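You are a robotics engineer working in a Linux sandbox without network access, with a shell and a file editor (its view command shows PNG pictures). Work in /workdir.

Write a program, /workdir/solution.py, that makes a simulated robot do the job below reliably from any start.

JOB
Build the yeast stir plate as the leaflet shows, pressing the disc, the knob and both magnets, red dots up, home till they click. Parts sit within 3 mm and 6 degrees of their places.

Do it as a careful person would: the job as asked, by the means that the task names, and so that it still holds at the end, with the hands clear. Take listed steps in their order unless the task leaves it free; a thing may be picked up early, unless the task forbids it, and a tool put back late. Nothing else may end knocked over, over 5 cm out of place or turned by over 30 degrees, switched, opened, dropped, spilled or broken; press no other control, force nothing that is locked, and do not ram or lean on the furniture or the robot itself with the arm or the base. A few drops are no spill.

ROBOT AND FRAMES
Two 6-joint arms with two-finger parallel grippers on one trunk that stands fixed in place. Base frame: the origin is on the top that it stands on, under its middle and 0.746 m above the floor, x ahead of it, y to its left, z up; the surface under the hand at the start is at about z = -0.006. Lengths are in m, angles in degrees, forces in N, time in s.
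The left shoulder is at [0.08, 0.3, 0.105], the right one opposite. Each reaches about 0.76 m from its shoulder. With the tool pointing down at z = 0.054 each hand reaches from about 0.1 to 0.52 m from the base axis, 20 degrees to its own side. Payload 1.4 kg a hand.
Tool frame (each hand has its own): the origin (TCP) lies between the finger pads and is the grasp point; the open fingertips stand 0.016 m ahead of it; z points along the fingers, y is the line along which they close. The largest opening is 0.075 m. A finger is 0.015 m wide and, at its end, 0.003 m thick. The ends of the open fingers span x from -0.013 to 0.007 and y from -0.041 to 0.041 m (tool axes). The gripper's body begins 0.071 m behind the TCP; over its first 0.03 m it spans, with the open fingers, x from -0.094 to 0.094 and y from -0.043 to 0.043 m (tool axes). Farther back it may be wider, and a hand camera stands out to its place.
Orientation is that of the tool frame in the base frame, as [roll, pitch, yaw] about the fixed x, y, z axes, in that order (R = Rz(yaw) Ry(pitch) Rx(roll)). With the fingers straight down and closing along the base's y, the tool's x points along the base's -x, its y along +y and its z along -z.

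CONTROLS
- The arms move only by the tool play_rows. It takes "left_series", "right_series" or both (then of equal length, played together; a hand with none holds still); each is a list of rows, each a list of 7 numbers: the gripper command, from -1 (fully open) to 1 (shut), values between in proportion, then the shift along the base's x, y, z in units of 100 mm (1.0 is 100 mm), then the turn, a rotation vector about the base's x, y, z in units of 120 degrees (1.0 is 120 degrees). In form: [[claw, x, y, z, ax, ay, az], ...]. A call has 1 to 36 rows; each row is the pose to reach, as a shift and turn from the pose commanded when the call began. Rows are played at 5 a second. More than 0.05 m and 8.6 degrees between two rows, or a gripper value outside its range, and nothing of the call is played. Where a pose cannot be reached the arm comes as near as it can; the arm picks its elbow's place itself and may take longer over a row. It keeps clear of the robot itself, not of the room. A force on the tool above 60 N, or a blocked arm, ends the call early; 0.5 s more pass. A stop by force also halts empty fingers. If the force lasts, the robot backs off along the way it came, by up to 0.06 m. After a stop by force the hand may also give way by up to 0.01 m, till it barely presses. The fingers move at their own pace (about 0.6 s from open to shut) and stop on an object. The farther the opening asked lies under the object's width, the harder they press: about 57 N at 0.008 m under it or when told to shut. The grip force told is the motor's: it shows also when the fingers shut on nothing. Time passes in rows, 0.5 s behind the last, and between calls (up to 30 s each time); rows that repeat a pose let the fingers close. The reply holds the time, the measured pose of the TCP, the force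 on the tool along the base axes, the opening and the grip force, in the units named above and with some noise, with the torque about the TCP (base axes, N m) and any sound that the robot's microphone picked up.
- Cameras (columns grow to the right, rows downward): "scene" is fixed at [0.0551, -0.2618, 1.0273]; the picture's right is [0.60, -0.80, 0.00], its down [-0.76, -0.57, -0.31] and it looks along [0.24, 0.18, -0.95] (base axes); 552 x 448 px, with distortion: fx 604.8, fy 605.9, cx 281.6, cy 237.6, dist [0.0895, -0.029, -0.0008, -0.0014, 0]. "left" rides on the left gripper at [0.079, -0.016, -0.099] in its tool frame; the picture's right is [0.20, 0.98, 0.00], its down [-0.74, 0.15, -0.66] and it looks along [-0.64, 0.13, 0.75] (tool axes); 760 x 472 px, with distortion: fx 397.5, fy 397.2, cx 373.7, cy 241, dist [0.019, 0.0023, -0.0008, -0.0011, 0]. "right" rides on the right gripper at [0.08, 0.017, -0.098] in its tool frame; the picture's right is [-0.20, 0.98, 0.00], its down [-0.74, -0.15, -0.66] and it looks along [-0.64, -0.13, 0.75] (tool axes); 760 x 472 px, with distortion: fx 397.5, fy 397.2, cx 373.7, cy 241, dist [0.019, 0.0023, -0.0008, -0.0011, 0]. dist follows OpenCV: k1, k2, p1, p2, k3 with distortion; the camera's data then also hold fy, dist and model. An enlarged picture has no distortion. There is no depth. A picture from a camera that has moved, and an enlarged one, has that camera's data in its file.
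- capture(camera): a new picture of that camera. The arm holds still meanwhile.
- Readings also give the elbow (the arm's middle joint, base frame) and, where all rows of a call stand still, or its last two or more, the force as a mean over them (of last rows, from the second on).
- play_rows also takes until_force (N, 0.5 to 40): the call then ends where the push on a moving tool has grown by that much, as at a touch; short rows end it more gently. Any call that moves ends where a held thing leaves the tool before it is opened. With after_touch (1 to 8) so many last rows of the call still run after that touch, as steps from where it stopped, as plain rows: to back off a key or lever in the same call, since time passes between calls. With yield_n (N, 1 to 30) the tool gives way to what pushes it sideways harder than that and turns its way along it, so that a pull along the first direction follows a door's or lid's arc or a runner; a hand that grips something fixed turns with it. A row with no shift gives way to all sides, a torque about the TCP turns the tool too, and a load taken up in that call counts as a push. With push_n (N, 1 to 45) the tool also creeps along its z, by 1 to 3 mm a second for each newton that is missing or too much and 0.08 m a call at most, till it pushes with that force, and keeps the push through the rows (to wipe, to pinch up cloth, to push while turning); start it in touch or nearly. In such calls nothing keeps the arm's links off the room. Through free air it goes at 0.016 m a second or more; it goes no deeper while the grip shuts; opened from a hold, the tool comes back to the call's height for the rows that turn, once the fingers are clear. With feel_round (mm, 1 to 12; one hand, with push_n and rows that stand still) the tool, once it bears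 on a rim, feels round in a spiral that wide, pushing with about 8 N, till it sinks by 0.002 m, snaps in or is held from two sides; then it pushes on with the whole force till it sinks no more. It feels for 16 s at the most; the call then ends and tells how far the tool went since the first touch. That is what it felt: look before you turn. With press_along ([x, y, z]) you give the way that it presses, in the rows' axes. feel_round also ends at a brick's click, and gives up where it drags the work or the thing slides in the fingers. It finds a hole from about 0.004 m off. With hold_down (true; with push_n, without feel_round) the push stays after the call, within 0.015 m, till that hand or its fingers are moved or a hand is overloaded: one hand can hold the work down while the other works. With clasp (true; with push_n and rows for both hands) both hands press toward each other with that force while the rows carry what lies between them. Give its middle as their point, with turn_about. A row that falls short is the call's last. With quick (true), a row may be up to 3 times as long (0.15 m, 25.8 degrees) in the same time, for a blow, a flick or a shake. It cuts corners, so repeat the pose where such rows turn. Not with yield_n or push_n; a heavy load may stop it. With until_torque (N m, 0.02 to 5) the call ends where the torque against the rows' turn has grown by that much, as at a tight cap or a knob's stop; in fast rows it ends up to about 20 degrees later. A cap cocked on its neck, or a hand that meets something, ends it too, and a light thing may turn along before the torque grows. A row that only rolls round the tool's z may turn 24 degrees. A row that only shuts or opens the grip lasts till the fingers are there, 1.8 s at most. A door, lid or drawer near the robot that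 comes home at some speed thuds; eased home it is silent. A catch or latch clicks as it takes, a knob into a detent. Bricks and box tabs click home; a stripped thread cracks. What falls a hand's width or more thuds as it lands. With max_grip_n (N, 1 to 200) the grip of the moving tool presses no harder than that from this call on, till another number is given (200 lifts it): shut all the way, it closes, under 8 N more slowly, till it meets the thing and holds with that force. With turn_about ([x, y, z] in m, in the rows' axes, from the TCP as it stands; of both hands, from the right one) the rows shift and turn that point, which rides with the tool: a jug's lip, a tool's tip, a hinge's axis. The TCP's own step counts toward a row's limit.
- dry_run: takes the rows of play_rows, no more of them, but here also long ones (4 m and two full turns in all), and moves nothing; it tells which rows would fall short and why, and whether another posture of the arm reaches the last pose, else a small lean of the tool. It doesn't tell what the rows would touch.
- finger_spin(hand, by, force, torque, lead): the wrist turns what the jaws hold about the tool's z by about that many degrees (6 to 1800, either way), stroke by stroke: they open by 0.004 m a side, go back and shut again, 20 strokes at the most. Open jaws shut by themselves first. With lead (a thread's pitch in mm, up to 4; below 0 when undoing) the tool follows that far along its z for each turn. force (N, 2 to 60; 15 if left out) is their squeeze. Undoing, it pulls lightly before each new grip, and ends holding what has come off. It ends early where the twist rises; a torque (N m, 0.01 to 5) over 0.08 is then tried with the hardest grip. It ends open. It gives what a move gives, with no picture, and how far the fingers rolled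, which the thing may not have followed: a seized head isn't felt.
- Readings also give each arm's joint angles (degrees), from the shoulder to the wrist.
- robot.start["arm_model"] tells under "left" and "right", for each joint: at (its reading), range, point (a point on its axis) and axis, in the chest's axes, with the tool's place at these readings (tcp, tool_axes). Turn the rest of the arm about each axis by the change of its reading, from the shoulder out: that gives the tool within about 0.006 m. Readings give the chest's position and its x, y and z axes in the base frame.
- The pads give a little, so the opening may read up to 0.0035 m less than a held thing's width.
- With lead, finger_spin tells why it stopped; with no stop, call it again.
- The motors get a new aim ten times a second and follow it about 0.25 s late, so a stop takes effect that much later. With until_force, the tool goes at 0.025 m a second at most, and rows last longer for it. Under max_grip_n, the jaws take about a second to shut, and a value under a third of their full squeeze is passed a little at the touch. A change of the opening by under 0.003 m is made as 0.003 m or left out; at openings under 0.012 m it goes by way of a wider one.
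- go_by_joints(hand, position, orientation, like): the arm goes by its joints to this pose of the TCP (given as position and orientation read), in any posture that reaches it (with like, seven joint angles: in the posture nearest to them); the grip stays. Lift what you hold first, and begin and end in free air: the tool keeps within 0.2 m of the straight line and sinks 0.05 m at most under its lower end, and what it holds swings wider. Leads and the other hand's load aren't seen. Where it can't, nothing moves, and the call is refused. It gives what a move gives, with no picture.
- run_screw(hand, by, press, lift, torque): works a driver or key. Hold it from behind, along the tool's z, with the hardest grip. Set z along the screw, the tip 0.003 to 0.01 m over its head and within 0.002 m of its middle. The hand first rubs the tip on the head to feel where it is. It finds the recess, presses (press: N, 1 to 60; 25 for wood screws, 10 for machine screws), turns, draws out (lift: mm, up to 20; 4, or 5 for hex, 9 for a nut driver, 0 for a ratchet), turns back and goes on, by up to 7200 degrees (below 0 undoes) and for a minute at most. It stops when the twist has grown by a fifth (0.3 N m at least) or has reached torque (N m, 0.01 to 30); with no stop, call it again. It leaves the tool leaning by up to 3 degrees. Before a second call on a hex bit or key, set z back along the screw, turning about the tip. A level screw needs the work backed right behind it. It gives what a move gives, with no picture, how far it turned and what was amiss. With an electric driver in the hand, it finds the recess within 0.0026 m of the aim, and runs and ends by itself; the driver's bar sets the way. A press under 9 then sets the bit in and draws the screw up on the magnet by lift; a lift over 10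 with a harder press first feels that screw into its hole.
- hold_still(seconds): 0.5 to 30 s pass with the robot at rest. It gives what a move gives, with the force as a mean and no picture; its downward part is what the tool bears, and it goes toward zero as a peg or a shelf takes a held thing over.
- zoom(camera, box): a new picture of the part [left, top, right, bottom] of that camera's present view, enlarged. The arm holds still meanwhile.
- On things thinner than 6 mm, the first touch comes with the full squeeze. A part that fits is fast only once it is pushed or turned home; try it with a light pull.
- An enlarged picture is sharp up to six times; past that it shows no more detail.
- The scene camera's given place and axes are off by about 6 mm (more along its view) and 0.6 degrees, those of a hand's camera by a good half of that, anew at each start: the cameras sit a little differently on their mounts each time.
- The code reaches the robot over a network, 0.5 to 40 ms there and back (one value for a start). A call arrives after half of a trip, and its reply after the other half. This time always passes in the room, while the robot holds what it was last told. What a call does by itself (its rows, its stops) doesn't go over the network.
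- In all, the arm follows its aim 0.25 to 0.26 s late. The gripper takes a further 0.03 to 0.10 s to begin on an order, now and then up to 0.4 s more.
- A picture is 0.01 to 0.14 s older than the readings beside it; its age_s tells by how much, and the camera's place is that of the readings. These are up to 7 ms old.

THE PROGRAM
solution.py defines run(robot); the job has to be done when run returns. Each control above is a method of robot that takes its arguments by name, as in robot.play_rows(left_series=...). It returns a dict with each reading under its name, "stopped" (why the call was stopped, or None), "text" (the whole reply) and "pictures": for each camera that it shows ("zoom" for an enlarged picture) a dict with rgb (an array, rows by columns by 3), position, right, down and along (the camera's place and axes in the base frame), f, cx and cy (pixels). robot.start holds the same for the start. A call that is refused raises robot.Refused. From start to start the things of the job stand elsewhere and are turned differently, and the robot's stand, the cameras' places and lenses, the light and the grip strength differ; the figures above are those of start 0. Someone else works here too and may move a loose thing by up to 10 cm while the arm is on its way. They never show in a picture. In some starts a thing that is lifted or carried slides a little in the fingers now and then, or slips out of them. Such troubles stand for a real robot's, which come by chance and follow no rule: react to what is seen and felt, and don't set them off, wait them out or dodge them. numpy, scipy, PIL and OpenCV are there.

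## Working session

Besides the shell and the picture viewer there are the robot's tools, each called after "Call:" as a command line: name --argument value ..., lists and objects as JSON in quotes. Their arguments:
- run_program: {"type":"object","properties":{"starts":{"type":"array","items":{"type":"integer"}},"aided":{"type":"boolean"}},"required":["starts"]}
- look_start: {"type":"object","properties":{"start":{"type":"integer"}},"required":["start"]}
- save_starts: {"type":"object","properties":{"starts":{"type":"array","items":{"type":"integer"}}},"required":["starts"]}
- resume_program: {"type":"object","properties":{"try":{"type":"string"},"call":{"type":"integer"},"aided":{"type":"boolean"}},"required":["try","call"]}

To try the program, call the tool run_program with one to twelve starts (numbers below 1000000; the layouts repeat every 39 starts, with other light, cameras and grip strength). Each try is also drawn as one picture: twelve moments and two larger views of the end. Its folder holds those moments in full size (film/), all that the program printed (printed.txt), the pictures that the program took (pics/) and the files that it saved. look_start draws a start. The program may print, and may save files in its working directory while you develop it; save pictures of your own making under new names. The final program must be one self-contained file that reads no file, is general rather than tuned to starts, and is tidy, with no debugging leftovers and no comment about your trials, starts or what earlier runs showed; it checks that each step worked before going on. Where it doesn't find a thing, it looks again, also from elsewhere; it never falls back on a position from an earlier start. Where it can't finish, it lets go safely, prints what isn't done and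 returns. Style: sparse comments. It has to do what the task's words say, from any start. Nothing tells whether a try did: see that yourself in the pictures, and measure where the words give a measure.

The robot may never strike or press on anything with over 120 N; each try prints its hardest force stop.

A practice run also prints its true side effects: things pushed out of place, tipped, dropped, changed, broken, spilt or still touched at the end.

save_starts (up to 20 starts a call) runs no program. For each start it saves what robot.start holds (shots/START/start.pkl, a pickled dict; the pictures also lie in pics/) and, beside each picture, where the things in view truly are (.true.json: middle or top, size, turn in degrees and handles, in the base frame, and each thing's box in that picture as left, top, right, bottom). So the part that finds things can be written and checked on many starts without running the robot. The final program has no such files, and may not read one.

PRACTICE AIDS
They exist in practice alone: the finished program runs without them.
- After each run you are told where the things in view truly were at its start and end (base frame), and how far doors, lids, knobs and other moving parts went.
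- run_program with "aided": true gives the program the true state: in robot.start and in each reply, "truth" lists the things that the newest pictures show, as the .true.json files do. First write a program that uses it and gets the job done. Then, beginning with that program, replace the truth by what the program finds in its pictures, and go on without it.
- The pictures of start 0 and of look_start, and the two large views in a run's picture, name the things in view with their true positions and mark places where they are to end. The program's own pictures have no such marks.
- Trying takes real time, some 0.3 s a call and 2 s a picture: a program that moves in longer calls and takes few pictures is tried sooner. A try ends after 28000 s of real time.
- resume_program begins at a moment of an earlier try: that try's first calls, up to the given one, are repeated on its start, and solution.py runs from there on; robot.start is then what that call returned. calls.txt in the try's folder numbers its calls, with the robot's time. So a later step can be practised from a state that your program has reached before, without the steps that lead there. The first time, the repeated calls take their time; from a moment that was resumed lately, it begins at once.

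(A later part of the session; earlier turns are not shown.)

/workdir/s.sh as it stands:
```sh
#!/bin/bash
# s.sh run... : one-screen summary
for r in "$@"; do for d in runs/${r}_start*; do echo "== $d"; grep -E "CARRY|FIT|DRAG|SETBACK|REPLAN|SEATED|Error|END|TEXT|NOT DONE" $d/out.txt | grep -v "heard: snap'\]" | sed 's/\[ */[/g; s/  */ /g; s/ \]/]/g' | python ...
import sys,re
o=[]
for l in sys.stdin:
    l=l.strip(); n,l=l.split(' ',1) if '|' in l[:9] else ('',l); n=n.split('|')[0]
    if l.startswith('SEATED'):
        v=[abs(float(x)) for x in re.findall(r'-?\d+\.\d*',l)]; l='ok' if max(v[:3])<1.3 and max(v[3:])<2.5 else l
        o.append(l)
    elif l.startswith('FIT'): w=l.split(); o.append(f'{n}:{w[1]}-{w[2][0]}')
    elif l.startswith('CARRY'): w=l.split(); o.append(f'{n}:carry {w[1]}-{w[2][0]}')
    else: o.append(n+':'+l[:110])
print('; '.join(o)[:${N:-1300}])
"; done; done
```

```bash
cd /workdir && sed -n 180,232p src/j_bench.py; cat src/h_arm.py src/g_leaflet.py
```

```text
    # getting to know the cameras

    def learn_leaflet(self, view):
        place, score = find_leaflet(view, view.mask, self.world.table)
        dbg("leaflet", place, score)  #D
        if score > 0.5:
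            self.leaflet = Leaflet(self.world, view, *place)

    def learn_colours(self, view):
        self.palettes[view.source].learn(view, view.mask, self.leaflet.corners(), self.world.table)

    def learn_mount(self, arm, view):
        """Finds out from the fingers in its picture how a hand's camera sits."""
        fingers, tool = finger_shape(arm.width), arm.T
        shifts = level_shifts(10 * MM, MM, np.arange(-6, 7, 3) * MM) @ view.T[:3, :3].T
        fits = [fit_shape([view], fingers, T, 1, leeway(3, 0.35), anchor=tool)
                for T in [tool] + search_shape(view, fingers, [tool], 1, shifts, MM)]
        best = max(fits, key=lambda fit: fit.score)
        dbg("fingers", arm.hand, best.score, (inv(tool) @ best.T)[:3, 3] / MM)  #D
        if best.score > 0.65:
            self.note(view, best)
        return best.score > 0.65

    def learn_stand(self, view):
        """Finds out from the robot's feet in its picture how the scene camera sits."""
        fit = sight(view, stand_shape(), np.eye(4), 1, np.linalg.inv(leeway(12, 0.6))[:6, :6], view.robot)
        dbg("stand", fit.score, fit.count, fit.T[:3, 3] / MM, rotvec(fit.T[:3, :3]) / DEG)  #D
        if fit.score > 0.6 and fit.count > 60:
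            self.note(view, fit)
            self.stand = Fixture(self.world, view, UPRIGHT)

    def note(self, view, fit, thing=None):
        self.world.note(view, fit, *((thing.spot, thing.rest) if thing else ()))
        self.world.solve()
        before, view.T = view.T, self.world.camera(view.source, view.given)
        change = view.T @ inv(before)
        view.robot = moved_solids(change, view.robot)
        return view.T @ resized(inv(before) @ fit.T, self.world.scale / fit.scale)

    # finding things

    def share_in_sight(self, view, thing, T=None):
        T, shape = thing.T if T is None else T, thing.shape
        if view.focal[0] * MM < 0.6 * norm(T[:3, 3] - view.T[:3, 3]):
            return 0.0
        points = apply(T, np.vstack([shape.samples[::3, :3], shape.corners[::3]]) * self.world.scale)
        seen = view.inside(view.project(points), 4) & ((points - view.T[:3, 3]) @ view.T[:3, 2] > 0.03)
        return float((seen & ~hidden(self.blockers(view, thing), points, view.T[:3, 3])).mean())

    def convincing(self, view, thing, fit, blockers, count):
        signs, cues = SIGNS[thing.kind], self.cues(view)
        paint = max(painted_share(view, cues[SIGNS[member.kind].cue], self.body(thing), apply(T, member.shape.paint), fit, blockers)


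# -------------------------------------------------------------------- arms

OPEN = 0.075
TUCKED, DRAWN_IN = np.radians([[0, -9, 21, 78, 0, 0], [0, -30, 20, 80, 0, 0]])


class Setback(Exception):
    """A step did not go as planned."""


class Replan(Setback):
    """Things stand otherwise than the plan took them to."""


class Arm:
    """One arm. Poses are true ones, as the cameras measure them, unless they are called aims."""

    def __init__(self, bench, hand):
        self.bench, self.world, self.hand = bench, bench.world, hand
        self.aim, self.opening, self.load, self.grip = self.read, OPEN, None, None

    @property
    def other(self):
        return next(arm for arm in self.bench.arms if arm is not self)

    @property
    def read(self):
        return read_pose(self.bench.reply, self.hand)

    @property
    def joints(self):
        return self.world.true_joints(self.hand, self.read)

    @property
    def T(self):
        return chain(self.hand, self.joints)[0]

    @property
    def force(self):
        return np.array(self.bench.reply[self.hand + "_force"])

    @property
    def width(self):
        return self.bench.reply[self.hand + "_grip_width"]

    @property
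    def stretch(self):
        """How far out the hand is, against a middling reach; the arm is the softer for it."""
        return max(norm((self.T[:3, 3] - ARM_BASE[self.hand])[:2]) / 0.34, 1)

    @property
    def strain(self):
        return norm(gap(self.aim, self.read)[0])

    def grips(self, width):
        return max(width - 5 * MM, 0.2 * MM) < self.width < width + 3 * MM

    def check_load(self):
        if not self.grips(self.grip.width):
            raise Setback(f"the {self.load.kind} has slipped")

    def motor_angles(self, q):
        return q - self.world.joint_error(self.hand, q - self.world.joint_error(self.hand, q))

    def limited(self, q):
        motors = self.motor_angles(q)
        return q + np.clip(motors, JOINT_LOW + DEG, JOINT_HIGH - DEG) - motors

    def aim_for(self, T):
        return chain(self.hand, self.motor_angles(solve_joints(self.hand, T, stretch=True)))[0]

    def play(self, aims, **options):
        """Plays a row for each aim, and more where they lie far apart; returns why it stopped early, if it did."""
        claw = float(np.clip(1 - 2 * self.opening / OPEN, -1, 1))
        aims = [T for a, b in zip([self.aim] + aims, aims) for T in stepped(a, b, 47 * MM, 8.2 * DEG)]
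        for first in range(0, len(aims), 36):
            batch = aims[first:first + 36]
            rows = [[claw, *(shift * 10).tolist(), *(turn / (120 * DEG)).tolist()]
                    for shift, turn in (gap(self.aim, aim) for aim in batch)]
            try:
                reply = self.bench.take(self.bench.robot.play_rows(**{self.hand + "_series": rows}, **options))
            except self.bench.robot.Refused as refusal:
                raise Setback(f"a move was refused: {refusal}") from None
            self.aim = batch[-1]
            if reply["stopped"] or "commanded pose is now" in reply["text"]:
                self.aim = self.read
                return reply["stopped"]
        return None

    def slide(self, aim, step=15 * MM, rest=1, **options):
        return self.play(stepped(self.aim, aim, step, 6 * DEG) + [aim] * rest, **options)

    def rise(self, height, step=15 * MM):
        q = self.limited(solve_joints(self.hand, shifted(self.T, height * EZ), stretch=True))
        self.slide(chain(self.hand, self.motor_angles(q))[0], step)

    def nudge(self, shift, turn=np.zeros(3)):
        if self.slide(pose(self.aim[:3, 3] + shift, rot(turn) @ self.aim[:3, :3]), 2 * MM, rest=0):
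            raise Setback("the arm was stopped")

    def settle(self, T, within=0.5 * MM):
        """Goes to a pose close by and nudges the aim till the tool rests there in spite of friction."""
        shift, turn = gap(self.T, T)
        if norm(shift) > 5 * MM or norm(turn) > 2 * DEG:
            self.slide(self.aim_for(shifted(T, MM * EZ)), 8 * MM)
        for _ in range(14):
            shift, turn = gap(self.T, T)
            if norm(shift * [1, 1, 0.5]) < within and norm(turn) < 0.7 * DEG or self.strain > 12 * MM:
                break
            self.nudge(0.5 * shift, 0.5 * turn)
        if norm(shift) > 3 * MM + 2 * within:
            raise Setback("the hand does not get to its place")

    def relax(self, sunk=0.0):
        self.slide(shifted(self.read, -sunk * EZ), 8 * MM)

    def set_opening(self, opening, **options):
        rows = 2 + int(abs(opening - self.width) / 0.025)
        self.opening = min(opening, OPEN)
        self.play([self.aim] * rows, **options)

    def balls(self, q, opening, load):
        T = chain(self.hand, q)[0]
        carried = [] if load is None else [moved_balls(T, load)]
        return np.vstack([link_balls(self.hand, q), *carried, moved_balls(T, hand_balls(self.hand, opening))])

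    def room(self, q, opening, obstacles, load=None):
        """Least clearance of the arm, and of the balls of its load, from the obstacles and from itself."""
        balls = self.balls(q, opening, load)
        apart = np.linalg.norm(balls[-16:, None, :3] - balls[:10, :3], axis=2) - balls[-16:, 3:] - balls[:10, 3]
        return clearance(obstacles, balls[3:], min(float(apart.min()) - 5 * MM, ROOMY))

    def sweep(self, a, b, step=16 * MM, angle=3.8 * DEG):
        """Joint angles at short, even steps from a to b."""
        poses = [chain(self.hand, a + t * (b - a))[0] for t in np.linspace(0, 1, 5)]
        longest = max(max(norm(shift) / step, norm(turn) / angle) for shift, turn in map(gap, poses, poses[1:]))
        return list(np.linspace(a, b, int(4 * longest) + 2)[1:])

    def route(self, T, opening):
        """Waypoints of the lowest way to a pose that clears everything: up, across (folded if need be) and down."""
        obstacles, load = self.bench.obstacles(self), self.load.balls() if self.load else None
        columns = [[self.limited(solve_joints(self.hand, shifted(end, 0.02 * k * EZ), stretch=True)) for k in range(9)]
                   for end in (self.T, T)]
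        bodies = [[self.balls(q, opening, load) for q in column] for column in columns]
        for obstacle in obstacles:  # no more margin than both ends leave
            obstacle.margin += min(0, *(max(map(obstacle.clearance, body)) - 12 * MM for body in bodies))
        rooms = [np.array([self.room(q, opening, obstacles, load) for q in column]) for column in columns]
        wanted = min(8 * MM, *(room.max() - MM for room in rooms))
        levels = sorted(itertools.product(*(np.flatnonzero(room > wanted) for room in rooms)), key=lambda p: sum(p) + 0.1 * max(p))
        ways = [(pair, 0, TUCKED) for pair in levels[:40]]
        ways += [(pair, share, fold) for share, fold in ((0.35, TUCKED), (0.8, TUCKED), (1, DRAWN_IN)) for pair in levels[:40:5]]
        ways += [(pair, 1, np.radians([0, *angles, 0, 0])) for angles in itertools.product((-10, -35, 10), (10, -10, -30), (80, 55))
                 for pair in levels[::len(levels) // 3 + 1] + levels[-1:]]
        best = (min(wanted, 0), None)
        for (i, j), share, fold in ways:
            a, b = columns[0][i], columns[1][j]
            across = [a, *(q + share * (fold - q) * [0, 1, 1, 1, 1, 0] for q in (a, b) if share), b]
            steps, least = [q for leg in zip(across, across[1:]) for q in self.sweep(*leg)], ROOMY
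            for q in steps[2::4] + steps[::4] + steps[1::2]:
                least = min(least, self.room(q, opening, obstacles, load))
                if least <= best[0]:
                    break
            else:
                best = least, columns[0][:i:3] + across + columns[1][:j:3][::-1]
                if least > wanted:
                    break
        if best[1] is None:
            raise Setback("no free way for the arm")
        return best[1]

    def follow(self, T, opening):
        waypoints = self.route(T, max(opening, self.width))
        steps = [q for a, b in zip(waypoints, waypoints[1:]) for q in self.sweep(a, b, 32 * MM, 7.5 * DEG) + [b]]
        aims = [chain(self.hand, self.motor_angles(q))[0] for q in steps]
        self.opening = opening
        if self.play([blend(self.aim, aims[0], 0.5)] + aims):
            raise Setback("the arm was stopped on its way")
        if self.strain > 12 * MM:
            self.aim = self.read

    def travel(self, T, opening=None):
        """Goes to a pose, once the other arm has made way."""
        hulls = arm_hulls(self.hand, solve_joints(self.hand, T, stretch=True), OPEN)
        self.other.park([Obstacle(np.vstack([hull, hull - 0.06 * EZ]), 40 * MM) for hull in hulls])
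        self.follow(T, self.opening if opening is None else min(opening, OPEN))

    def park(self, avoiding=()):
        """Folds the arm over its foot, turned as far aside as there is room."""
        obstacles, outward = self.bench.obstacles(self) + list(avoiding), 1 if self.hand == "left" else -1
        load, now = self.load.balls() if self.load else None, self.joints
        folded = [TUCKED + [outward * bearing * DEG, 0, 0, 0, 0, 0] for bearing in (40, 30, 20)]
        folded += [DRAWN_IN + [outward * bearing * DEG, 0, 0, 0, 0, 0] for bearing in (*range(40, -51, -10), 60, 80)]

        def there(q):
            return np.abs(q - now).max() < 5 * DEG

        def merit(q):
            behind_leaflet = (inv(self.bench.leaflet.T) @ chain(self.hand, q)[0])[1, 3] > 0
            return min(self.room(q, OPEN, obstacles, load), 15 * MM) + (4 * there(q) - 10 * behind_leaflet) * MM

        q = max(folded, key=merit)
        if not there(q):
            self.follow(chain(self.hand, q)[0], self.opening)


# ------------------------------------------------------------- the leaflet

LEAFLET_PRINT = np.array([[int(c) for c in row] for row in """
    87778777888789999999 88888798988999899998 89898899989989898888 98449987999635785256 96359865697535765356
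    98589666696666865567 79997799988999699999 96568997899788899999 75445886788646789999 65445875887656689989
    87778888887766888888 89997778888887668888 89985668888887668888 89963488888887458888 88887688877777557777
    """.split()], float)
LEAFLET_RUN, LEAFLET_RISE, LEAFLET_DEPTH = 0.39, 0.61, 0.458


def open_mask(view, hulls):
    """Pixels that none of the hulls, each given by its corners, covers."""
    mask = np.ones(view.rgb.shape[:2], np.uint8)
    for corners in hulls:
        ahead = corners[(corners - view.T[:3, 3]) @ view.T[:3, 2] > 0.01]
        if len(ahead) > 2:
            cv2.fillConvexPoly(mask, cv2.convexHull(view.project(ahead).astype(np.int32)), 0)
    return mask


class Fixture:
    """Something that stays put. It keeps its place in a picture as that picture's camera gets better known."""

    def __init__(self, world, view, T):
        self.world, self.camera, self.seen = world, (view.source, view.given), inv(view.T) @ T

    @property
    def T(self):
        T = self.world.camera(*self.camera) @ self.seen
        return flat_pose(*T[:2, 3], 0, yaw_of(T))


class Leaflet(Fixture):
    def __init__(self, world, view, x, y, yaw, width):
        super().__init__(world, view, flat_pose(x, y, 0, yaw))
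        self.width = width

    def corners(self):
        profile = ((0, -0.05), (0, 0.02), (LEAFLET_RUN, LEAFLET_RISE + 0.02), (LEAFLET_DEPTH, LEAFLET_RISE),
                   (LEAFLET_DEPTH, -0.05))
        return apply(self.T, self.width * np.array([(a, *p) for a in (-0.5, 0.5) for p in profile]))

    def wall(self):
        return apply(self.T, box_corners(-0.9, 0.9, self.width * LEAFLET_DEPTH, 1, -1, 1))


def find_leaflet(view, mask, table):
    """Middle of the lower edge (x, y), yaw and width of the leaflet, and how well its print matches."""
    shades = np.pad(LEAFLET_PRINT, ((0, 1), (1, 1)), constant_values=3)
    rows, columns = np.indices(shades.shape).reshape(2, -1)
    used = (rows > 8) | (columns % 21 > 0)
    up, shades = 1 - (rows[used] + 0.5) / 15, shades.ravel()[used]
    face = np.column_stack([(columns[used] - 10.5) / 20, up * LEAFLET_RUN, up * LEAFLET_RISE])
    paper = view.rgb.min(2).astype(np.float32)
    per_m = view.focal[0] / norm(view.T[:3, 3] - [0.58, 0, 0.1])

    def match(image, places, yaw, width):
        local = apply(inv(view.T) @ flat_pose(0, 0, table, yaw), face * width) + (places @ view.T[:2, :3])[:, None]
        sampled = cv2.remap(image, view.pixels(local.astype(np.float32)).astype(np.float32), None, cv2.INTER_LINEAR)
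        seen, weight = sampled[..., 0], sampled[..., 1]
        count = weight.sum(1, keepdims=True) + 1e-6
        a, b = (v - (v * weight).sum(1, keepdims=True) / count for v in (seen, shades))
        spread = np.sqrt(((a * a + 30) * weight).sum(1) * (b * b * weight).sum(1)) + 1e-6
        return (a * b * weight).sum(1) / spread * np.minimum(count[:, 0] / 150, 1) ** 0.5

    coarse, fine = (np.dstack([cv2.GaussianBlur(paper, (0, 0), blur * per_m), mask]) for blur in (9 * MM, 5 * MM))
    places = level_shifts(0.5, 0.018)[:, :2] * [1, 1.1] + [0.45, 0]
    places = places[(places[:, 0] > 0.2) & (places[:, 0] < 0.8)]
    guesses = []
    for yaw in np.radians(np.arange(-210, 31, 6)):
        scores = match(coarse, places, yaw, 0.415)
        guesses.append((scores.max(), *places[scores.argmax()], yaw, 0.415))

    def misfit(v):
        return -match(fine, v[None, :2], v[2], v[3])[0] + 10 * (v[3] - 0.415) ** 2

    steps = np.vstack([np.zeros(4), np.diag([0.01, 0.01, 0.05, 0.015])])
    best = min((optimize.minimize(misfit, guess[1:], method="Nelder-Mead", options=dict(
        initial_simplex=guess[1:] + steps, xatol=1e-3, fatol=1e-3)) for guess in sorted(guesses)[-6:]),
        key=lambda result: result.fun)
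    return best.x, -best.fun
```

```bash
cd /workdir && cat src/k_plan.py
```

```text
# ---------------------------------------------------------------- planning

HOVER = 45 * MM
PAD = np.array([0.5, 0, 11.4]) * MM

# G is the tool's pose in the thing's frame; wide is the opening on the way down
Grip = namedtuple("Grip", "G width wide cost")
Move = namedtuple("Move", "cost arm grip goal")

# where a part belongs on its parent (mm), how many ways round it fits, and how far above that it starts to enter
Seat = namedtuple("Seat", "parent places ways entry clicks")
SEATS = {"board": Seat("case", [(0, 47.1, 6)], 2, 20, False),
         "fan": Seat("case", [(0, 0, 10)], 4, 23, False),
         "disc": Seat("fan", [(0, 0, 18.6)], 2, 5, True),
         "magnet": Seat("disc", [(-14.5, 0, 6), (14.5, 0, 6)], 1, 6, True),
         "top": Seat("case", [(0, 0, 43.5)], 4, 6.5, False),
         "knob": Seat("case", [(0, -92.1, 31.5)], 1, 10.5, True)}
ROUND = ("magnet", "knob")

# where a fingertip drags a part: so many mm ahead of its middle, and so high
DRAGS = {"top": (8, 8.8), "fan": (9, 17.5), "disc": (0, 12), "knob": (-3, 19), "magnet": (0, 12)}


def grip_at(point, yaw, tilt, width, slack=9, cost=0.0):
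    """The grip whose fingertips reach down to the point (m); angles in degrees, slack in mm a side."""
    pad_height = (5 * np.cos(tilt * DEG) + 6.5 * abs(np.sin(tilt * DEG))) * MM
    G = pose(np.array(point) + pad_height * EZ, pointing_down(yaw * DEG, tilt * DEG)) @ pose(-PAD)
    return Grip(G, width, min(width + 2 * slack * MM, OPEN), cost + (9 - slack) / 5)


def grips(thing, rest):
    s = thing.world.scale * MM
    tilts = [(tilt, abs(tilt) / 25) for tilt in (0, 12, -12, 24, -24, 35, 44)]
    if rest is LYING:
        back = inv(resized(LYING, thing.world.scale))
        flat = [grip_at((0, 0, 1.5 * MM), yaw, tilt, (12 if yaw % 180 else 15) * s, slack, cost)
                for yaw in range(0, 360, 90) for tilt, cost in tilts for slack in (9, 4)]
        return [grip._replace(G=back @ grip.G) for grip in flat]
    if thing.kind == "case":
        walls = [((-62.2, -15), 90), ((62.2, -15), 90), ((0, -62.2), 0), ((0, 62.2), 0)]
        return [grip_at(np.array([*place, 34]) * s, yaw + flip, tilt, 3.7 * s, 9, cost + (place[1] > 0))
                for place, yaw in walls for flip in (0, 180) for tilt, cost in tilts]
    tip, width, step = {"board": (27, 1.6, 180), "fan": (5, 60, 90), "disc": (3, 48, 15), "magnet": (8.5, 12, 15),
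                        "top": (11.5, 57.8, 15), "knob": (5, 27.4, 15)}[thing.kind]
    return [grip_at((0, 0, tip * s), yaw, tilt, width * s, 9, cost) for yaw in range(0, 360, step) for tilt, cost in tilts]


def raising_grips(magnet):
    """Slanted grips on a lying magnet, from the side of its dot."""
    s, back = magnet.world.scale * MM, inv(resized(LYING, magnet.world.scale))
    flat = [grip_at((0, -along * s, 1.5 * MM), yaw, tilt, 12 * s, slack, cost) for slack in (9, 4)
            for yaw, tilt, along, cost in ((90, 44, 3, 0), (-90, -29, 1.5, 0.5))]
    return [grip._replace(G=back @ grip.G) for grip in flat]


def presses(part):
    """Shut fingers set on top of a part."""
    top = part.shape.corners[:, 2].max() * part.world.scale
    return [grip_at((0, 0, top), yaw, tilt, 0, 0, abs(tilt) / 10) for yaw in range(0, 360, 15) for tilt in (0, 10, -10, 20)]


def fingertip_at(hand, point, slope, roll):
    """Tool pose that sets the shut fingertips on the point, with the fingers sloping away from the arm's foot."""
    outward = point - ARM_BASE[hand]
    R = pointing_down(np.arctan2(outward[1], outward[0]), slope * DEG) @ rot(EZ * roll * DEG)
    tips = moved_balls(pose(R=R), hand_balls(hand, 0)[hand_balls(hand, 0)[:, 2] > 15 * MM])[:, :3]
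    return pose(point - tips[tips[:, 2] < tips[:, 2].min() + MM].mean(0), R)


def effort(arm, T, opening, obstacles, hover=HOVER):
    """How awkward it is to come straight down to this tool pose; infinite where it can't be done."""
    joints, margin = [], 1.0
    for height in (0, hover):
        q = solve_joints(arm.hand, shifted(T, height * EZ))
        if joint_margin(q) < -5 * DEG:
            return np.inf
        joints.append(q)
        margin = min(margin, joint_margin(arm.motor_angles(q)))
    gripper = moved_balls(T, hand_balls(arm.hand, opening))
    apart = np.linalg.norm(gripper[:, :2] - ARM_BASE[arm.other.hand][:2], axis=1).min()
    if margin < 2 * DEG or apart < 0.12 or (gripper[:, 2] - gripper[:, 3]).min() < arm.world.table:
        return np.inf
    room = ROOMY
    for t in (0, 0.25, 1):
        room = min(room, arm.room(joints[0] + t * (joints[1] - joints[0]), opening, obstacles))
        if room < 0:
            return np.inf
    return float(ramp(margin, 14 * DEG, 0) + 1.5 * ramp(room, 8 * MM, 0) + 1.5 * ramp(apart, 0.25, 0.12))


def cheapest(moves, extra):
    """The move with the least cost once the extra cost is added, or None."""
    best = None
    for move in sorted(moves, key=lambda m: m.cost):
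        if best and move.cost >= best.cost - 0.05:
            break
        cost = move.cost + extra(move)
        if cost < (best.cost if best else np.inf):
            best = move._replace(cost=cost)
    return best


def feasible(moves, extra):
    priced = (move._replace(cost=move.cost + extra(move)) for move in moves)
    return [move for move in priced if np.isfinite(move.cost)]


class Planner:
    """Chooses arm, grip and, where no grip serves both ends of a move, a stop on the table."""

    def __init__(self, bench):
        self.bench, self.world = bench, bench.world
        self.random, self.jitter = np.random.default_rng(0), 0.0
        self.footing = []

    def moves(self, some_grips, goal=None):
        return [Move(grip.cost + self.jitter * self.random.random(), arm, grip, goal)
                for arm in self.bench.arms for grip in some_grips]

    def taking(self, thing, T=None):
        """The cost of taking the thing at that pose, for each move."""
        T, obstacles = thing.T if T is None else T, self.bench.obstacles(without=[thing])
        return lambda move, at=T: effort(move.arm, at @ move.grip.G, move.grip.wide, obstacles)

    def parent(self, part):
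        return getattr(self.bench, SEATS[part.kind].parent)

    def seats(self, part):
        """The free poses at which the part belongs, in its parent's frame."""
        seat, parent = SEATS[part.kind], self.parent(part)
        taken = [other.offset[:3, 3] for other in self.bench.things if other.carrier is parent and other is not part]
        square_up = -yaw_of(parent.offset) if part.kind == "disc" else 0
        return [pose(np.array(place) * MM) @ spin(square_up + 2 * np.pi * k / seat.ways)
                for place in seat.places for k in range(seat.ways)
                if all(norm(np.array(place) * MM - other) > 8 * MM for other in taken)]

    def seating(self, part, some_grips, case_pose=None):
        """The moves that can end with the part in its seat, with the case where it is or at another pose."""
        bench, scale = self.bench, self.world.scale
        base, obstacles = self.parent(part).T, bench.obstacles(without=[part])
        if case_pose is not None:
            base, body = case_pose @ inv(bench.case.T) @ base, bench.body(bench.case)
            obstacles = bench.obstacles(without=[part] + [t for t in bench.things if t.root is bench.case])
            obstacles.append(Obstacle(apply(case_pose, body.corners * scale), MM, moved_solids(case_pose, body.solids, scale)))
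        hover = (SEATS[part.kind].entry + 25) * MM
        moves = [move for seat in self.seats(part) for move in self.moves(some_grips, seat)]
        if part is bench.top:  # it hides all of the case but a console beside the fingers
            moves = [move._replace(cost=move.cost + 4 * abs((move.goal @ move.grip.G)[0, 1])) for move in moves]
        return feasible(moves, lambda move: effort(
            move.arm, base @ resized(move.goal, scale) @ move.grip.G, move.grip.width + 2 * MM, obstacles, hover))

    def direct(self, part):
        """The best move that takes the part from where it is to its seat, and all that can end there."""
        endings = self.seating(part, grips(part, UPRIGHT))
        endings = [move for move in endings if abs(move.grip.G[2, 0]) < 0.5 or part.kind == "board"] or endings
        if part.kind in ROUND:
            best = {}
            for move in sorted(endings, key=lambda m: -m.cost):
                best[move.arm, round(move.grip.G[2, 0], 2)] = move
            endings = [move._replace(grip=move.grip._replace(G=spin(a) @ move.grip.G), goal=move.goal @ spin(-a))
                       for move in best.values() for a in np.radians(np.arange(0, 360, 15))]
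        return part.rest is UPRIGHT and cheapest(endings, self.taking(part)), endings

    def going_on(self, part):
        """The best way to its seat for a part that is already held."""
        grip = part.holder.grip._replace(G=inv(part.offset))
        turns = np.radians(np.arange(0, 360, 15 if part.kind in ROUND else 360))
        endings = [move._replace(goal=move.goal @ spin(a)) for a in turns
                   for move in self.seating(part, [grip._replace(G=spin(a) @ grip.G)]) if move.arm is part.holder]
        return min(endings, key=lambda move: move.cost, default=None)

    def stops(self, thing, rest, turns):
        """Free poses on the table for the thing, the nearest and roomiest first."""
        bench, here = self.bench, thing.middle()
        self.footing += [other.middle()[:2] for other in bench.things if other.on_table and other.kind != "magnet"]
        before_leaflet = apply(bench.leaflet.T, box_corners(-0.38, 0.38, -0.38, 0, 0, 0))
        edges = hull_planes(np.vstack([self.footing, before_leaflet[:, :2]]))
        places = table_grid(0.02, 0)[5:30, 10:-10, :2].reshape(-1, 2) + self.random.random(2) * 0.02
        places = places[(places @ edges[:, :2].T + edges[:, 2]).max(1) < 0.02]
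        obstacles = [Obstacle(o.corners, o.margin) for o in bench.obstacles(without=[thing] + [t for t, _ in bench.riders(thing)])]
        radius = np.ptp(thing.shape.corners[:, :2], axis=0).min() / 2
        rooms = np.array([clearance(obstacles, np.array([[x, y, self.world.table + 5 * MM, radius]]), 0.07) for x, y in places])
        costs = 3 * np.linalg.norm(places - here[:2], axis=1) + ramp(rooms, 0.07, 0)
        now = yaw_of(thing.T @ inv(thing.rest))
        order = sorted((cost + 0.3 * abs(wrap(turn)), *place, now + turn)
                       for cost, place, room in zip(costs, places, rooms) if room > 12 * MM for turn in turns)
        balls = thing.balls(np.eye(4))
        for cost, x, y, yaw in order:
            T = self.world.resting(x, y, yaw, rest)
            yield cost, T, lambda at=T: clearance(obstacles, moved_balls(at, balls)) > 10 * MM

    def transfer(self, thing, some_grips, arms, sequel, rest=None, step=30):
        """The best move to a stop on the table within reach of one of the arms; sequel prices what follows there."""
        taking = self.taking(thing)
        starts = [Move(0, thing.holder, some_grips[0], None)] if thing.holder else feasible(self.moves(some_grips), taking)
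        if not starts:
            return None
        found, began = [], time.process_time()
        for cost, T, free in self.stops(thing, thing.rest if rest is None else rest, np.radians(np.arange(0, 360, step))):
            spans = {arm: norm((T[:3, 3] - ARM_BASE[arm.hand])[:2]) for arm in self.bench.arms}
            if not any(0.17 < spans[arm] < 0.44 for arm in arms) or not any(spans[move.arm] < 0.6 for move in starts):
                continue
            move = free() and cheapest(starts, lambda m: taking(m, T))
            cost += move.cost + sequel(T) if move else np.inf
            if np.isfinite(cost):
                found.append(move._replace(cost=cost, goal=T))
            if len(found) >= 25 or time.process_time() - began > (5 if found else 40):
                break
        dbg("transfer", thing.kind, len(starts), len(found), time.process_time() - began)  #D
        return min(found, key=lambda m: m.cost, default=None)

    def price(self, moves, extra):
        best = cheapest(moves, extra)
        return best.cost if best else np.inf

    def handing_over(self, part, endings):
        taking = self.taking(part)
        return self.transfer(part, grips(part, part.rest), {move.arm for move in endings},
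                             lambda T: self.price(endings, lambda move: taking(move, T)))

    def setting_down(self, thing):
        return self.transfer(thing, [thing.holder.grip], [thing.holder], lambda T: 0)

    def pressing(self, part):
        return cheapest(self.moves(presses(part)), self.taking(part))

    def dragging(self, part):
        """The stroke of the fingertips that slides a part toward easy reach; its goal is the shift."""
        T, here, moves = part.T, part.middle(), []
        obstacles, (lead, height) = self.bench.obstacles(without=[part]), np.array(DRAGS[part.kind]) * MM * self.world.scale

        def awkward(point):
            return 30 * min(max(abs(norm((point - base)[:2]) - 0.33) - 0.1, 0) for base in ARM_BASE.values())

        for heading in np.radians(np.arange(0, 360, 15)):
            way, room = rot(EZ * heading) @ EX, ROOMY
            touch = np.array([*here[:2], self.world.table + height]) + lead * way
            for length in np.arange(1, 7) * 0.02:
                room = clearance(obstacles, part.balls(shifted(T, length * way)), room)
                cost = awkward(here + length * way)
                if room > 5 * MM and length > 0.03 and cost <= max(awkward(here) - 0.5, 0):
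                    moves += [Move(cost + ramp(room, ROOMY, 0) + 3 * length + slope / 40 + self.jitter * self.random.random(),
                                   arm, (touch, slope, roll), length * way) for arm in self.bench.arms
                              for slope in (0, 20, 40, 50, 60, 68, 74) for roll in (0, -45, 45, -90, 90)]

        def stroke(move):
            start = fingertip_at(move.arm.hand, *move.grip)
            cost = effort(move.arm, start, 0, obstacles, 25 * MM)
            return cost + (effort(move.arm, shifted(start, move.goal), 0, obstacles) if np.isfinite(cost) else 0)

        move = cheapest([move for move in moves if norm(here - ARM_BASE[move.arm.hand]) < 0.85], stroke)
        return move and move._replace(grip=Grip(inv(T) @ fingertip_at(move.arm.hand, *move.grip), 0, 0, 0))

    def raising(self, magnet, endings):
        """The move that leaves a lying magnet nearly upright, or else one to where that can be done."""
        lean = 17 * DEG
        leaning = pose(EZ * 5.2 * MM * np.sin(lean)) @ spin(lean, EX)
        taking, slanted = self.taking(magnet), raising_grips(magnet)

        def afterwards(T):
            return min(self.price(endings, lambda move: taking(move, pose(T[:3, 3] * [1, 1, 0] + self.world.table * EZ))), 3)

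        for arms in ({move.arm for move in endings}, self.bench.arms):
            move = self.transfer(magnet, slanted, arms, afterwards, leaning)
            if move:
                return move, UPRIGHT
        options = self.moves(slanted)
        return self.transfer(magnet, grips(magnet, LYING), self.bench.arms,
                             lambda T: self.price(options, lambda move: taking(move, T))), LYING

    def case_cost(self, T):
        """How awkward the case is to work in at this pose."""
        spans = np.array([np.linalg.norm(apply(T, [(0, 0, 0), (0, -0.092, 0)])[:, :2] - base[:2], axis=1)
                          for base in ARM_BASE.values()])
        strain = np.maximum(ramp(spans, np.array([0.41, 0.45]), np.array([0.47, 0.53])), ramp(spans, 0.19, 0.15)).max(1)
        return float(4 * strain.min() + 0.7 * strain.max())

    def shifting_case(self, part):
        """The move that brings the case to where this part can be put in."""
        case, takes = self.bench.case, feasible(self.moves(grips(part, part.rest)), self.taking(part))

        def afterwards(T):
            if part.kind != "board":
                return self.case_cost(T)
            endings = self.seating(part, [move.grip for move in takes], T)
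            return self.case_cost(T) + min((end.cost + take.cost for end in endings for take in takes
                                            if end.arm is take.arm and end.grip is take.grip), default=np.inf)

        return self.transfer(case, grips(case, UPRIGHT), self.bench.arms, afterwards, step=20)
```

Call:
run_program --starts '[8,10,12,13,14,15,16,17,19]' --aided true

```text
start 8: the program ran to its end; ended at 684 s after 628 calls; force stops 0; side effects: none; picture: runs/032_start8/film.png
truly, at the start (base frame, m): stir plate case middle [0.441, 0.363, 0.022], turned 45.0 degrees; speed board middle [0.606, 0.175, 0.021], turned -164.0 degrees; fan middle [0.624, 0.427, 0.008], turned -103.0 degrees; stir plate top middle [0.223, 0.167, 0.006], turned 166.0 degrees; magnet disc middle [0.437, 0.106, 0.002], turned -130.0 degrees; magnet middle [0.574, 0.231, 0.002], turned 53.0 degrees; magnet middle [0.526, 0.191, 0.002], turned -139.0 degrees; speed knob middle [0.392, 0.182, 0.006], turned -151.0 degrees; slotted block middle [0.606, 0.175, 0.004], turned -164.0 degrees; leaflet middle [0.558, -0.108, 0.128], turned -143.0 degrees
truly, at the end (base frame, m): stir plate case middle [0.441, 0.363, 0.022], turned 45.0 degrees; stir plate top middle [0.423, 0.381, 0.052], turned -135.0 degrees; speed knob middle [0.49, 0.314, 0.037], turned -115.0 degrees; leaflet middle [0.558, -0.108, 0.128], turned -143.0 degrees

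start 10: the program ran to its end; ended at 741 s after 662 calls; force stops 0; side effects: none; picture: runs/032_start10/film.png
truly, at the start (base frame, m): stir plate case middle [0.266, -0.135, 0.024], turned -99.0 degrees; speed board middle [0.222, 0.004, 0.023], turned -81.0 degrees; fan middle [0.166, 0.237, 0.01], turned 76.0 degrees; stir plate top middle [0.27, -0.362, 0.009], turned 105.0 degrees; magnet disc middle [0.194, 0.133, 0.005], turned 163.0 degrees; magnet middle [0.397, 0.008, 0.005], turned -14.0 degrees; magnet middle [0.291, 0.045, 0.005], turned 53.0 degrees; speed knob middle [0.337, -0.518, 0.008], turned -118.0 degrees; leaflet middle [0.593, -0.16, 0.134], turned -77.0 degrees; slotted block middle [0.222, 0.004, 0.007], turned -81.0 degrees; dried wort tub middle [0.597, 0.592, 0.071], turned -87.0 degrees
truly, at the end (base frame, m): stir plate case middle [0.266, -0.135, 0.024], turned -99.0 degrees; stir plate top middle [0.291, -0.139, 0.053], turned 171.0 degrees; speed knob middle [0.199, -0.124, 0.039], turned 164.0 degrees; slotted block middle [0.221, 0.004, 0.007], turned -82.0 degrees; dried wort tub middle [0.597, 0.592, 0.071], turned -87.0 degrees

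start 12: the program ran to its end; ended at 676 s after 629 calls; force stops 0; side effects: none; picture: runs/032_start12/film.png
truly, at the start (base frame, m): stir plate case middle [0.303, -0.135, 0.018], turned -73.0 degrees; speed board middle [0.421, -0.021, 0.017], turned -69.0 degrees; fan middle [0.141, 0.203, 0.005], turned 15.0 degrees; stir plate top middle [0.411, -0.307, 0.003], turned -23.0 degrees; magnet disc middle [0.396, 0.168, -0.001], turned -161.0 degrees; magnet middle [0.33, 0.141, -0.001], turned -104.0 degrees; magnet middle [0.386, 0.067, -0.001], turned 88.0 degrees; speed knob middle [0.313, -0.499, 0.003], turned 92.0 degrees; slotted block middle [0.421, -0.021, 0.001], turned -69.0 degrees; leaflet middle [0.622, 0.034, 0.131], turned -82.0 degrees; dried wort tub middle [0.578, 0.643, 0.067], turned -79.0 degrees
truly, at the end (base frame, m): stir plate case middle [0.301, -0.082, 0.018], turned -74.0 degrees; speed board middle [0.373, -0.062, 0.017], turned -74.0 degrees; stir plate top middle [0.325, -0.075, 0.048], turned -164.0 degrees; magnet middle [0.329, -0.089, 0.036], turned 87.0 degrees; speed knob middle [0.235, -0.101, 0.034], turned -21.0 degrees; dried wort tub middle [0.578, 0.643, 0.067], turned -79.0 degrees

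start 13: the program ran to its end; ended at 634 s after 571 calls; force stops 0; side effects: none; picture: runs/032_start13/film.png
truly, at the start (base frame, m): stir plate case middle [0.421, -0.159, 0.021], turned 108.0 degrees; speed board middle [0.33, -0.011, 0.02], turned -3.0 degrees; fan middle [0.132, -0.063, 0.008], turned 18.0 degrees; stir plate top middle [0.705, -0.027, 0.006], turned 137.0 degrees; magnet disc middle [0.248, -0.193, 0.003], turned 142.0 degrees; magnet middle [0.238, 0.127, 0.002], turned 70.0 degrees; magnet middle [0.42, 0.049, 0.002], turned 117.0 degrees; speed knob middle [0.521, -0.036, 0.006], turned 100.0 degrees; leaflet middle [0.59, 0.277, 0.134], turned -7.0 degrees; slotted block middle [0.33, -0.011, 0.004], turned -3.0 degrees
truly, at the end (base frame, m): stir plate case middle [0.401, -0.223, 0.021], turned 103.0 degrees; speed board middle [0.334, -0.238, 0.02], turned -77.0 degrees; fan middle [0.378, -0.229, 0.017], turned 13.0 degrees; stir plate top middle [0.378, -0.228, 0.048], turned -167.0 degrees; magnet disc middle [0.378, -0.229, 0.029], turned 103.0 degrees; magnet middle [0.375, -0.216, 0.036], turned 130.0 degrees; speed knob middle [0.462, -0.209, 0.035], turned 122.0 degrees; slotted block middle [0.33, -0.012, 0.004], turned -3.0 degrees; leaflet middle [0.589, 0.278, 0.134], turned -7.0 degrees

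start 14: the program ran to its end; ended at 749 s after 659 calls; force stops 0; side effects: none; picture: runs/032_start14/film.png
truly, at the start (base frame, m): stir plate case middle [0.169, -0.1, 0.019], turned -74.0 degrees; speed board middle [0.366, -0.083, 0.018], turned -117.0 degrees; fan middle [0.157, 0.057, 0.006], turned -149.0 degrees; stir plate top middle [0.242, -0.333, 0.004], turned -12.0 degrees; magnet disc middle [0.369, 0.082, 0.0], turned -70.0 degrees; magnet middle [0.457, -0.042, 0.0], turned 95.0 degrees; magnet middle [0.277, 0.135, 0.0], turned -15.0 degrees; leaflet middle [0.577, -0.25, 0.131], turned -110.0 degrees; slotted block middle [0.366, -0.083, 0.002], turned -117.0 degrees; dried wort tub middle [0.797, 0.409, 0.065], turned -104.0 degrees
truly, at the end (base frame, m): stir plate case middle [0.169, -0.1, 0.019], turned -74.0 degrees; stir plate top middle [0.192, -0.094, 0.047], turned 106.0 degrees; speed knob middle [0.106, -0.118, 0.033], turned 121.0 degrees; slotted block middle [0.366, -0.083, 0.002], turned -117.0 degrees; leaflet middle [0.577, -0.25, 0.131], turned -110.0 degrees

start 15: the program ran to its end; ended at 526 s after 468 calls; force stops 0; side effects: none; picture: runs/032_start15/film.png
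truly, at the start (base frame, m): stir plate case middle [0.16, -0.021, 0.023], turned 153.0 degrees; speed board middle [0.353, 0.043, 0.021], turned -109.0 degrees; fan middle [0.417, -0.071, 0.009], turned 165.0 degrees; stir plate top middle [0.252, -0.263, 0.007], turned 127.0 degrees; magnet disc middle [0.251, 0.187, 0.003], turned -17.0 degrees; magnet middle [0.215, 0.121, 0.003], turned 120.0 degrees; magnet middle [0.342, -0.048, 0.003], turned -82.0 degrees; speed knob middle [0.461, -0.328, 0.007], turned 72.0 degrees; slotted block middle [0.353, 0.043, 0.005], turned -109.0 degrees; leaflet middle [0.585, -0.083, 0.123], turned -90.0 degrees; dried wort tub middle [0.73, 0.543, 0.068], turned -98.0 degrees
truly, at the end (base frame, m): stir plate case middle [0.16, -0.021, 0.023], turned 153.0 degrees; speed board middle [0.127, -0.085, 0.021], turned -27.0 degrees; fan middle [0.149, -0.043, 0.019], turned -116.0 degrees; stir plate top middle [0.149, -0.043, 0.052], turned -27.0 degrees; magnet middle [0.162, -0.05, 0.04], turned -11.0 degrees; speed knob middle [0.191, 0.04, 0.038], turned -157.0 degrees; slotted block middle [0.353, 0.042, 0.005], turned -110.0 degrees

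start 16: the program ran to its end; ended at 345 s after 290 calls; force stops 0; side effects: none; picture: runs/032_start16/film.png
truly, at the start (base frame, m): stir plate case middle [0.255, -0.137, 0.017], turned -57.0 degrees; speed board middle [0.465, -0.059, 0.016], turned -81.0 degrees; fan middle [0.389, 0.1, 0.004], turned 172.0 degrees; stir plate top middle [0.262, -0.349, 0.002], turned 42.0 degrees; magnet disc middle [0.261, 0.096, -0.002], turned 138.0 degrees; magnet middle [0.418, -0.074, -0.002], turned -8.0 degrees; magnet middle [0.372, 0.017, -0.002], turned 3.0 degrees; speed knob middle [0.514, -0.401, 0.001], turned 111.0 degrees; slotted block middle [0.465, -0.059, 0.0], turned -81.0 degrees; leaflet middle [0.64, -0.047, 0.116], turned -83.0 degrees; dried wort tub middle [0.687, 0.532, 0.068], turned -88.0 degrees
truly, at the end (base frame, m): stir plate case middle [0.255, -0.137, 0.017], turned -57.0 degrees; speed board middle [0.318, -0.096, 0.016], turned 123.0 degrees; fan middle [0.271, -0.103, 0.027], turned 132.0 degrees; stir plate top middle [0.262, -0.349, 0.002], turned 42.0 degrees; magnet disc middle [0.261, 0.096, -0.002], turned 138.0 degrees; magnet middle [0.418, -0.074, -0.002], turned -8.0 degrees; magnet middle [0.372, 0.017, -0.002], turned 3.0 degrees; speed knob middle [0.514, -0.401, 0.001], turned 111.0 degrees

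start 17: the program ran to its end; ended at 518 s after 470 calls; force stops 0; side effects: none; picture: runs/032_start17/film.png
truly, at the start (base frame, m): stir plate case middle [0.33, -0.138, 0.023], turned 126.0 degrees; speed board middle [0.402, 0.06, 0.021], turned -73.0 degrees; fan middle [0.124, -0.006, 0.008], turned -9.0 degrees; stir plate top middle [0.355, -0.346, 0.007], turned -178.0 degrees; magnet disc middle [0.359, 0.155, 0.002], turned 6.0 degrees; magnet middle [0.09, 0.165, 0.002], turned -56.0 degrees; magnet middle [0.349, 0.231, 0.002], turned -110.0 degrees; speed knob middle [0.534, -0.289, 0.006], turned 105.0 degrees; slotted block middle [0.402, 0.06, 0.004], turned -73.0 degrees; leaflet middle [0.598, -0.013, 0.126], turned -79.0 degrees; dried wort tub middle [0.594, 0.618, 0.076], turned -82.0 degrees
truly, at the end (base frame, m): stir plate case middle [0.33, -0.138, 0.023], turned 126.0 degrees; speed board middle [0.268, -0.184, 0.022], turned -54.0 degrees; fan middle [0.309, -0.154, 0.019], turned -144.0 degrees; stir plate top middle [0.355, -0.346, 0.007], turned -178.0 degrees; magnet disc middle [0.309, -0.154, 0.032], turned -54.0 degrees; magnet middle [0.09, 0.165, 0.002], turned -56.0 degrees; magnet middle [0.3, -0.141, 0.041], turned -165.0 degrees; speed knob middle [0.534, -0.289, 0.006], turned 105.0 degrees; slotted block middle [0.402, 0.06, 0.004], turned -72.0 degrees; dried wort tub middle [0.594, 0.618, 0.076], turned -82.0 degrees

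start 19: the program ran to its end; ended at 496 s after 444 calls; force stops 0; side effects: none; picture: runs/032_start19/film.png
truly, at the start (base frame, m): stir plate case middle [0.285, -0.205, 0.019], turned -74.0 degrees; speed board middle [0.285, -0.035, 0.018], turned -39.0 degrees; fan middle [0.181, -0.066, 0.006], turned -175.0 degrees; stir plate top middle [0.378, -0.397, 0.005], turned -178.0 degrees; magnet disc middle [0.131, 0.106, 0.001], turned 84.0 degrees; magnet middle [0.391, 0.009, 0.001], turned 156.0 degrees; magnet middle [0.291, 0.22, 0.001], turned 10.0 degrees; speed knob middle [0.464, -0.272, 0.004], turned -94.0 degrees; leaflet middle [0.586, -0.087, 0.127], turned -70.0 degrees; slotted block middle [0.285, -0.035, 0.003], turned -39.0 degrees; dried wort tub middle [0.552, 0.667, 0.071], turned -80.0 degrees
truly, at the end (base frame, m): stir plate case middle [0.285, -0.205, 0.019], turned -74.0 degrees; speed board middle [0.351, -0.186, 0.018], turned 106.0 degrees; fan middle [0.308, -0.198, 0.016], turned 106.0 degrees; stir plate top middle [0.308, -0.198, 0.047], turned 107.0 degrees; magnet middle [0.304, -0.185, 0.035], turned -157.0 degrees; speed knob middle [0.224, -0.223, 0.033], turned 113.0 degrees; slotted block middle [0.284, -0.036, 0.003], turned -39.0 degrees
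```

```bash
cd /workdir && ./s.sh 032; for d in runs/032_*; do echo $d $(grep -c 'heard: snap' $d/out.txt) $(grep TRUTH $d/out.txt | tail -1); done
```

```text
== runs/032_start10
37:board-r; ok; 106:carry fan-l; 130:SETBACK the hand does not get to its place; 142:carry fan-l; 146:SETBACK the hand does not get to its place; 158:carry fan-l; 177:fan-l; 181:SETBACK the hand does not get to its place; 193:fan-l; ok; 257:disc-l; ok; 300:carry magnet-r; 304:SETBACK the magnet is not where it was; 318:carry magnet-r; 345:magnet-r; ok; 385:carry magnet-l; 391:REPLAN; 394:carry magnet-l; 424:carry magnet-l; 452:magnet-r; ok; 507:top-r; ok; 568:knob-r; ok; ok; 662:END cpu 75.719
== runs/032_start12
37:board-r; 63:REPLAN the case is not where it was; 63:board-r; ok; 109:fan-l; ok; 202:disc-l; ok; 271:carry magnet-l; 311:magnet-l; ok; 355:carry magnet-l; 391:carry magnet-l; 419:magnet-r; ok; 481:top-r; ok; 539:knob-r; ok; ok; 629:END cpu 51.671
== runs/032_start13
37:board-r; 56:SETBACK the case is not where it was; 68:board-r; ok; 100:fan-r; ok; 159:disc-r; ok; 210:carry magnet-l; 245:carry magnet-r; 273:magnet-r; ok; 324:carry magnet-l; 351:magnet-r; ok; 410:DRAG top right 6.221 [-0.08 -0.08 0.]; 435:carry top-r; 466:top-r; ok; 513:knob-r; ok; 571:END cpu 61.15
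== runs/032_start14
37:board-r; ok; 123:fan-r; ok; 173:disc-l; 178:REPLAN the disc is not where it was; 178:disc-l; ok; 239:SETBACK the magnet is not where it was; 255:carry magnet-r; 260:REPLAN; 262:carry magnet-r; 267:REPLAN; 269:carry magnet-r; 274:REPLAN; 276:carry magnet-r; 306:carry magnet-l; 312:REPLAN; 314:carry magnet-l; 319:REPLAN; 321:carry magnet-l; 326:REPLAN; 328:carry magnet-l; 365:magnet-l; ok; 412:carry magnet-l; 441:magnet-r; ok; 491:top-r; 510:TEXT ['stopped in row 10 (right hand): the held thing left the tool; the commanded pose is now the measured on; 510:SETBACK the arm was stopped on its way; 522:top-r; ok; 603:knob-r; ok; 659:END cpu 86.273
== runs/032_start15
37:board-r; ok; 85:fan-r; ok; 131:disc-l; ok; 178:carry magnet-l; 204:magnet-l; ok; 254:carry magnet-r; 283:carry magnet-r; 312:magnet-r; ok; 352:top-r; ok; 396:knob-r; ok; 468:END cpu 52.652
== runs/032_start16
37:board-r; ok; 97:fan-r; 120:TEXT ['stopped in row 11 (right hand): the held thing left the tool; the commanded pose is now the measured on; 120:SETBACK the arm was stopped on its way; 157:SETBACK the fan is not to be found; 194:SETBACK the fan is not to be found; 231:SETBACK the fan is not to be found; 268:SETBACK the fan is not to be found; 290:END cpu 88.596
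== runs/032_start17
38:board-r; ok; 113:fan-r; ok; 168:disc-r; ok; 227:SETBACK no red dot is to be seen; 241:carry magnet-l; 268:magnet-l; ok; 340:SETBACK the magnet is not where it was; 363:SETBACK the magnet is not where it was; 386:SETBACK the magnet is not where it was; 423:SETBACK the magnet is not to be found; 440:carry magnet-l; 441:TEXT ["left hand out of reach, approached as far as the arm can: row 23 (row 23: the arm would meet the robot'; 446:TEXT ["left hand out of reach, approached as far as the arm can: row 3 (row 3: the arm would meet the robot's ; 447:TEXT ["left hand out of reach, approached as far as the arm can: row 2 (row 2: the arm would meet the robot's ; 448:TEXT ["left hand out of reach, approached as far as the arm can: row 2 (row 2: the arm would meet the robot's ; 448:SETBACK the hand does not get to its place; 470:END cpu 68.39
== runs/032_start19
37:board-r; ok; 83:fan-r; ok; 144:disc-r; ok; 189:carry magnet-l; 217:magnet-r; ok; 262:carry magnet-l; 289:magnet-r; 297:REPLAN the magnet is not where it was; 299:magnet-r; ok; 340:top-r; ok; 380:knob-r; ok; 444:END cpu 52.551
== runs/032_start8
37:board-l; ok; 114:DRAG fan left 2.766 [-0.1 0.06 0.]; 137:fan-l; ok; 192:disc-l; ok; 236:carry magnet-l; 276:carry magnet-r; 304:magnet-l; ok; 359:carry magnet-l; 390:carry magnet-l; 417:magnet-l; ok; 468:top-l; 472:SETBACK the top is not where it was; 484:top-l; ok; 531:knob-l; ok; ok; 628:END cpu 56.744
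runs/032_start10 4 662|738 TRUTH board(0.7,46.1 z5.9 yaw0 tilt0) fan(0.0,-0.0 z9.9 yaw0 tilt0) top(0.0,-0.0 z43.4 yaw-90 tilt0) disc(0.0,-0.0 z27.6 yaw0 tilt0) magnet(15.0,0.4 z33.6 yaw-14 tilt0) magnet(-14.1,0.8 z33.6 yaw96 tilt0) knob(-0.4,-92.0 z29.6 yaw-97 tilt0)
runs/032_start12 4 629|672 TRUTH board(0.6,47.8 z5.8 yaw0 tilt0) fan(-0.1,-0.7 z9.7 yaw-90 tilt0) top(-0.1,-0.7 z43.8 yaw-90 tilt0) disc(-0.1,-0.7 z28.2 yaw-180 tilt0) magnet(-15.2,-0.4 z34.1 yaw-133 tilt0) magnet(14.1,-0.7 z34.1 yaw161 tilt0) knob(0.1,-91.9 z30.2 yaw53 tilt0)
runs/032_start13 4 571|630 TRUTH board(0.5,47.7 z6.4 yaw-180 tilt0) fan(-0.7,0.2 z9.5 yaw-90 tilt0) top(0.3,-0.1 z43.4 yaw90 tilt0) disc(-0.7,0.2 z28.6 yaw0 tilt0) magnet(-15.1,-0.9 z33.9 yaw55 tilt0) magnet(13.4,0.1 z33.9 yaw27 tilt0) knob(-0.1,-91.2 z30.7 yaw19 tilt0)
runs/032_start14 4 659|745 TRUTH board(1.5,47.0 z6.1 yaw0 tilt0) fan(0.9,0.3 z10.2 yaw-90 tilt0) top(0.6,-0.7 z44.0 yaw-180 tilt0) disc(0.9,0.3 z28.7 yaw-1 tilt0) magnet(-14.0,0.3 z34.8 yaw77 tilt0) magnet(15.8,0.3 z34.8 yaw121 tilt0) knob(-0.1,-92.1 z30.7 yaw-165 tilt0)
runs/032_start15 4 468|522 TRUTH board(0.3,46.0 z5.9 yaw-180 tilt0) fan(-0.2,-0.7 z9.9 yaw91 tilt0) top(-0.2,-0.7 z44.4 yaw-180 tilt0) disc(-0.2,-0.7 z28.6 yaw-180 tilt0) magnet(13.9,-0.2 z34.5 yaw123 tilt0) magnet(-14.7,-0.4 z34.5 yaw-164 tilt0) knob(0.1,-92.5 z30.6 yaw50 tilt0)
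runs/032_start16 0 290|335 TRUTH board(-0.1,47.7 z6.8 yaw-180 tilt3) fan(-19.2,5.9 z6.8 yaw-171 tilt40)
runs/032_start17 2 470|511 TRUTH board(-0.7,46.9 z5.6 yaw-180 tilt0) fan(-0.6,-0.4 z10.3 yaw90 tilt0) disc(-0.6,-0.4 z28.0 yaw-180 tilt0) magnet(14.2,-0.7 z34.5 yaw69 tilt0)
runs/032_start19 4 444|493 TRUTH board(-0.1,47.0 z6.3 yaw-180 tilt0) fan(-0.4,0.2 z10.5 yaw-180 tilt0) top(-0.4,0.2 z44.0 yaw-179 tilt0) disc(-0.4,0.2 z28.3 yaw-180 tilt0) magnet(-14.7,-0.1 z34.6 yaw-83 tilt0) magnet(14.9,0.2 z34.6 yaw145 tilt0) knob(0.5,-91.7 z30.4 yaw-173 tilt0)
runs/032_start8 4 628|681 TRUTH board(2.1,46.8 z5.8 yaw-180 tilt0) fan(0.7,0.3 z9.7 yaw-179 tilt0) top(0.0,-0.4 z43.5 yaw-180 tilt0) disc(0.7,0.3 z28.0 yaw-180 tilt0) magnet(15.0,-0.4 z33.8 yaw-75 tilt0) magnet(-14.4,0.3 z33.8 yaw40 tilt0) knob(0.0,-92.0 z30.0 yaw-160 tilt0)
```

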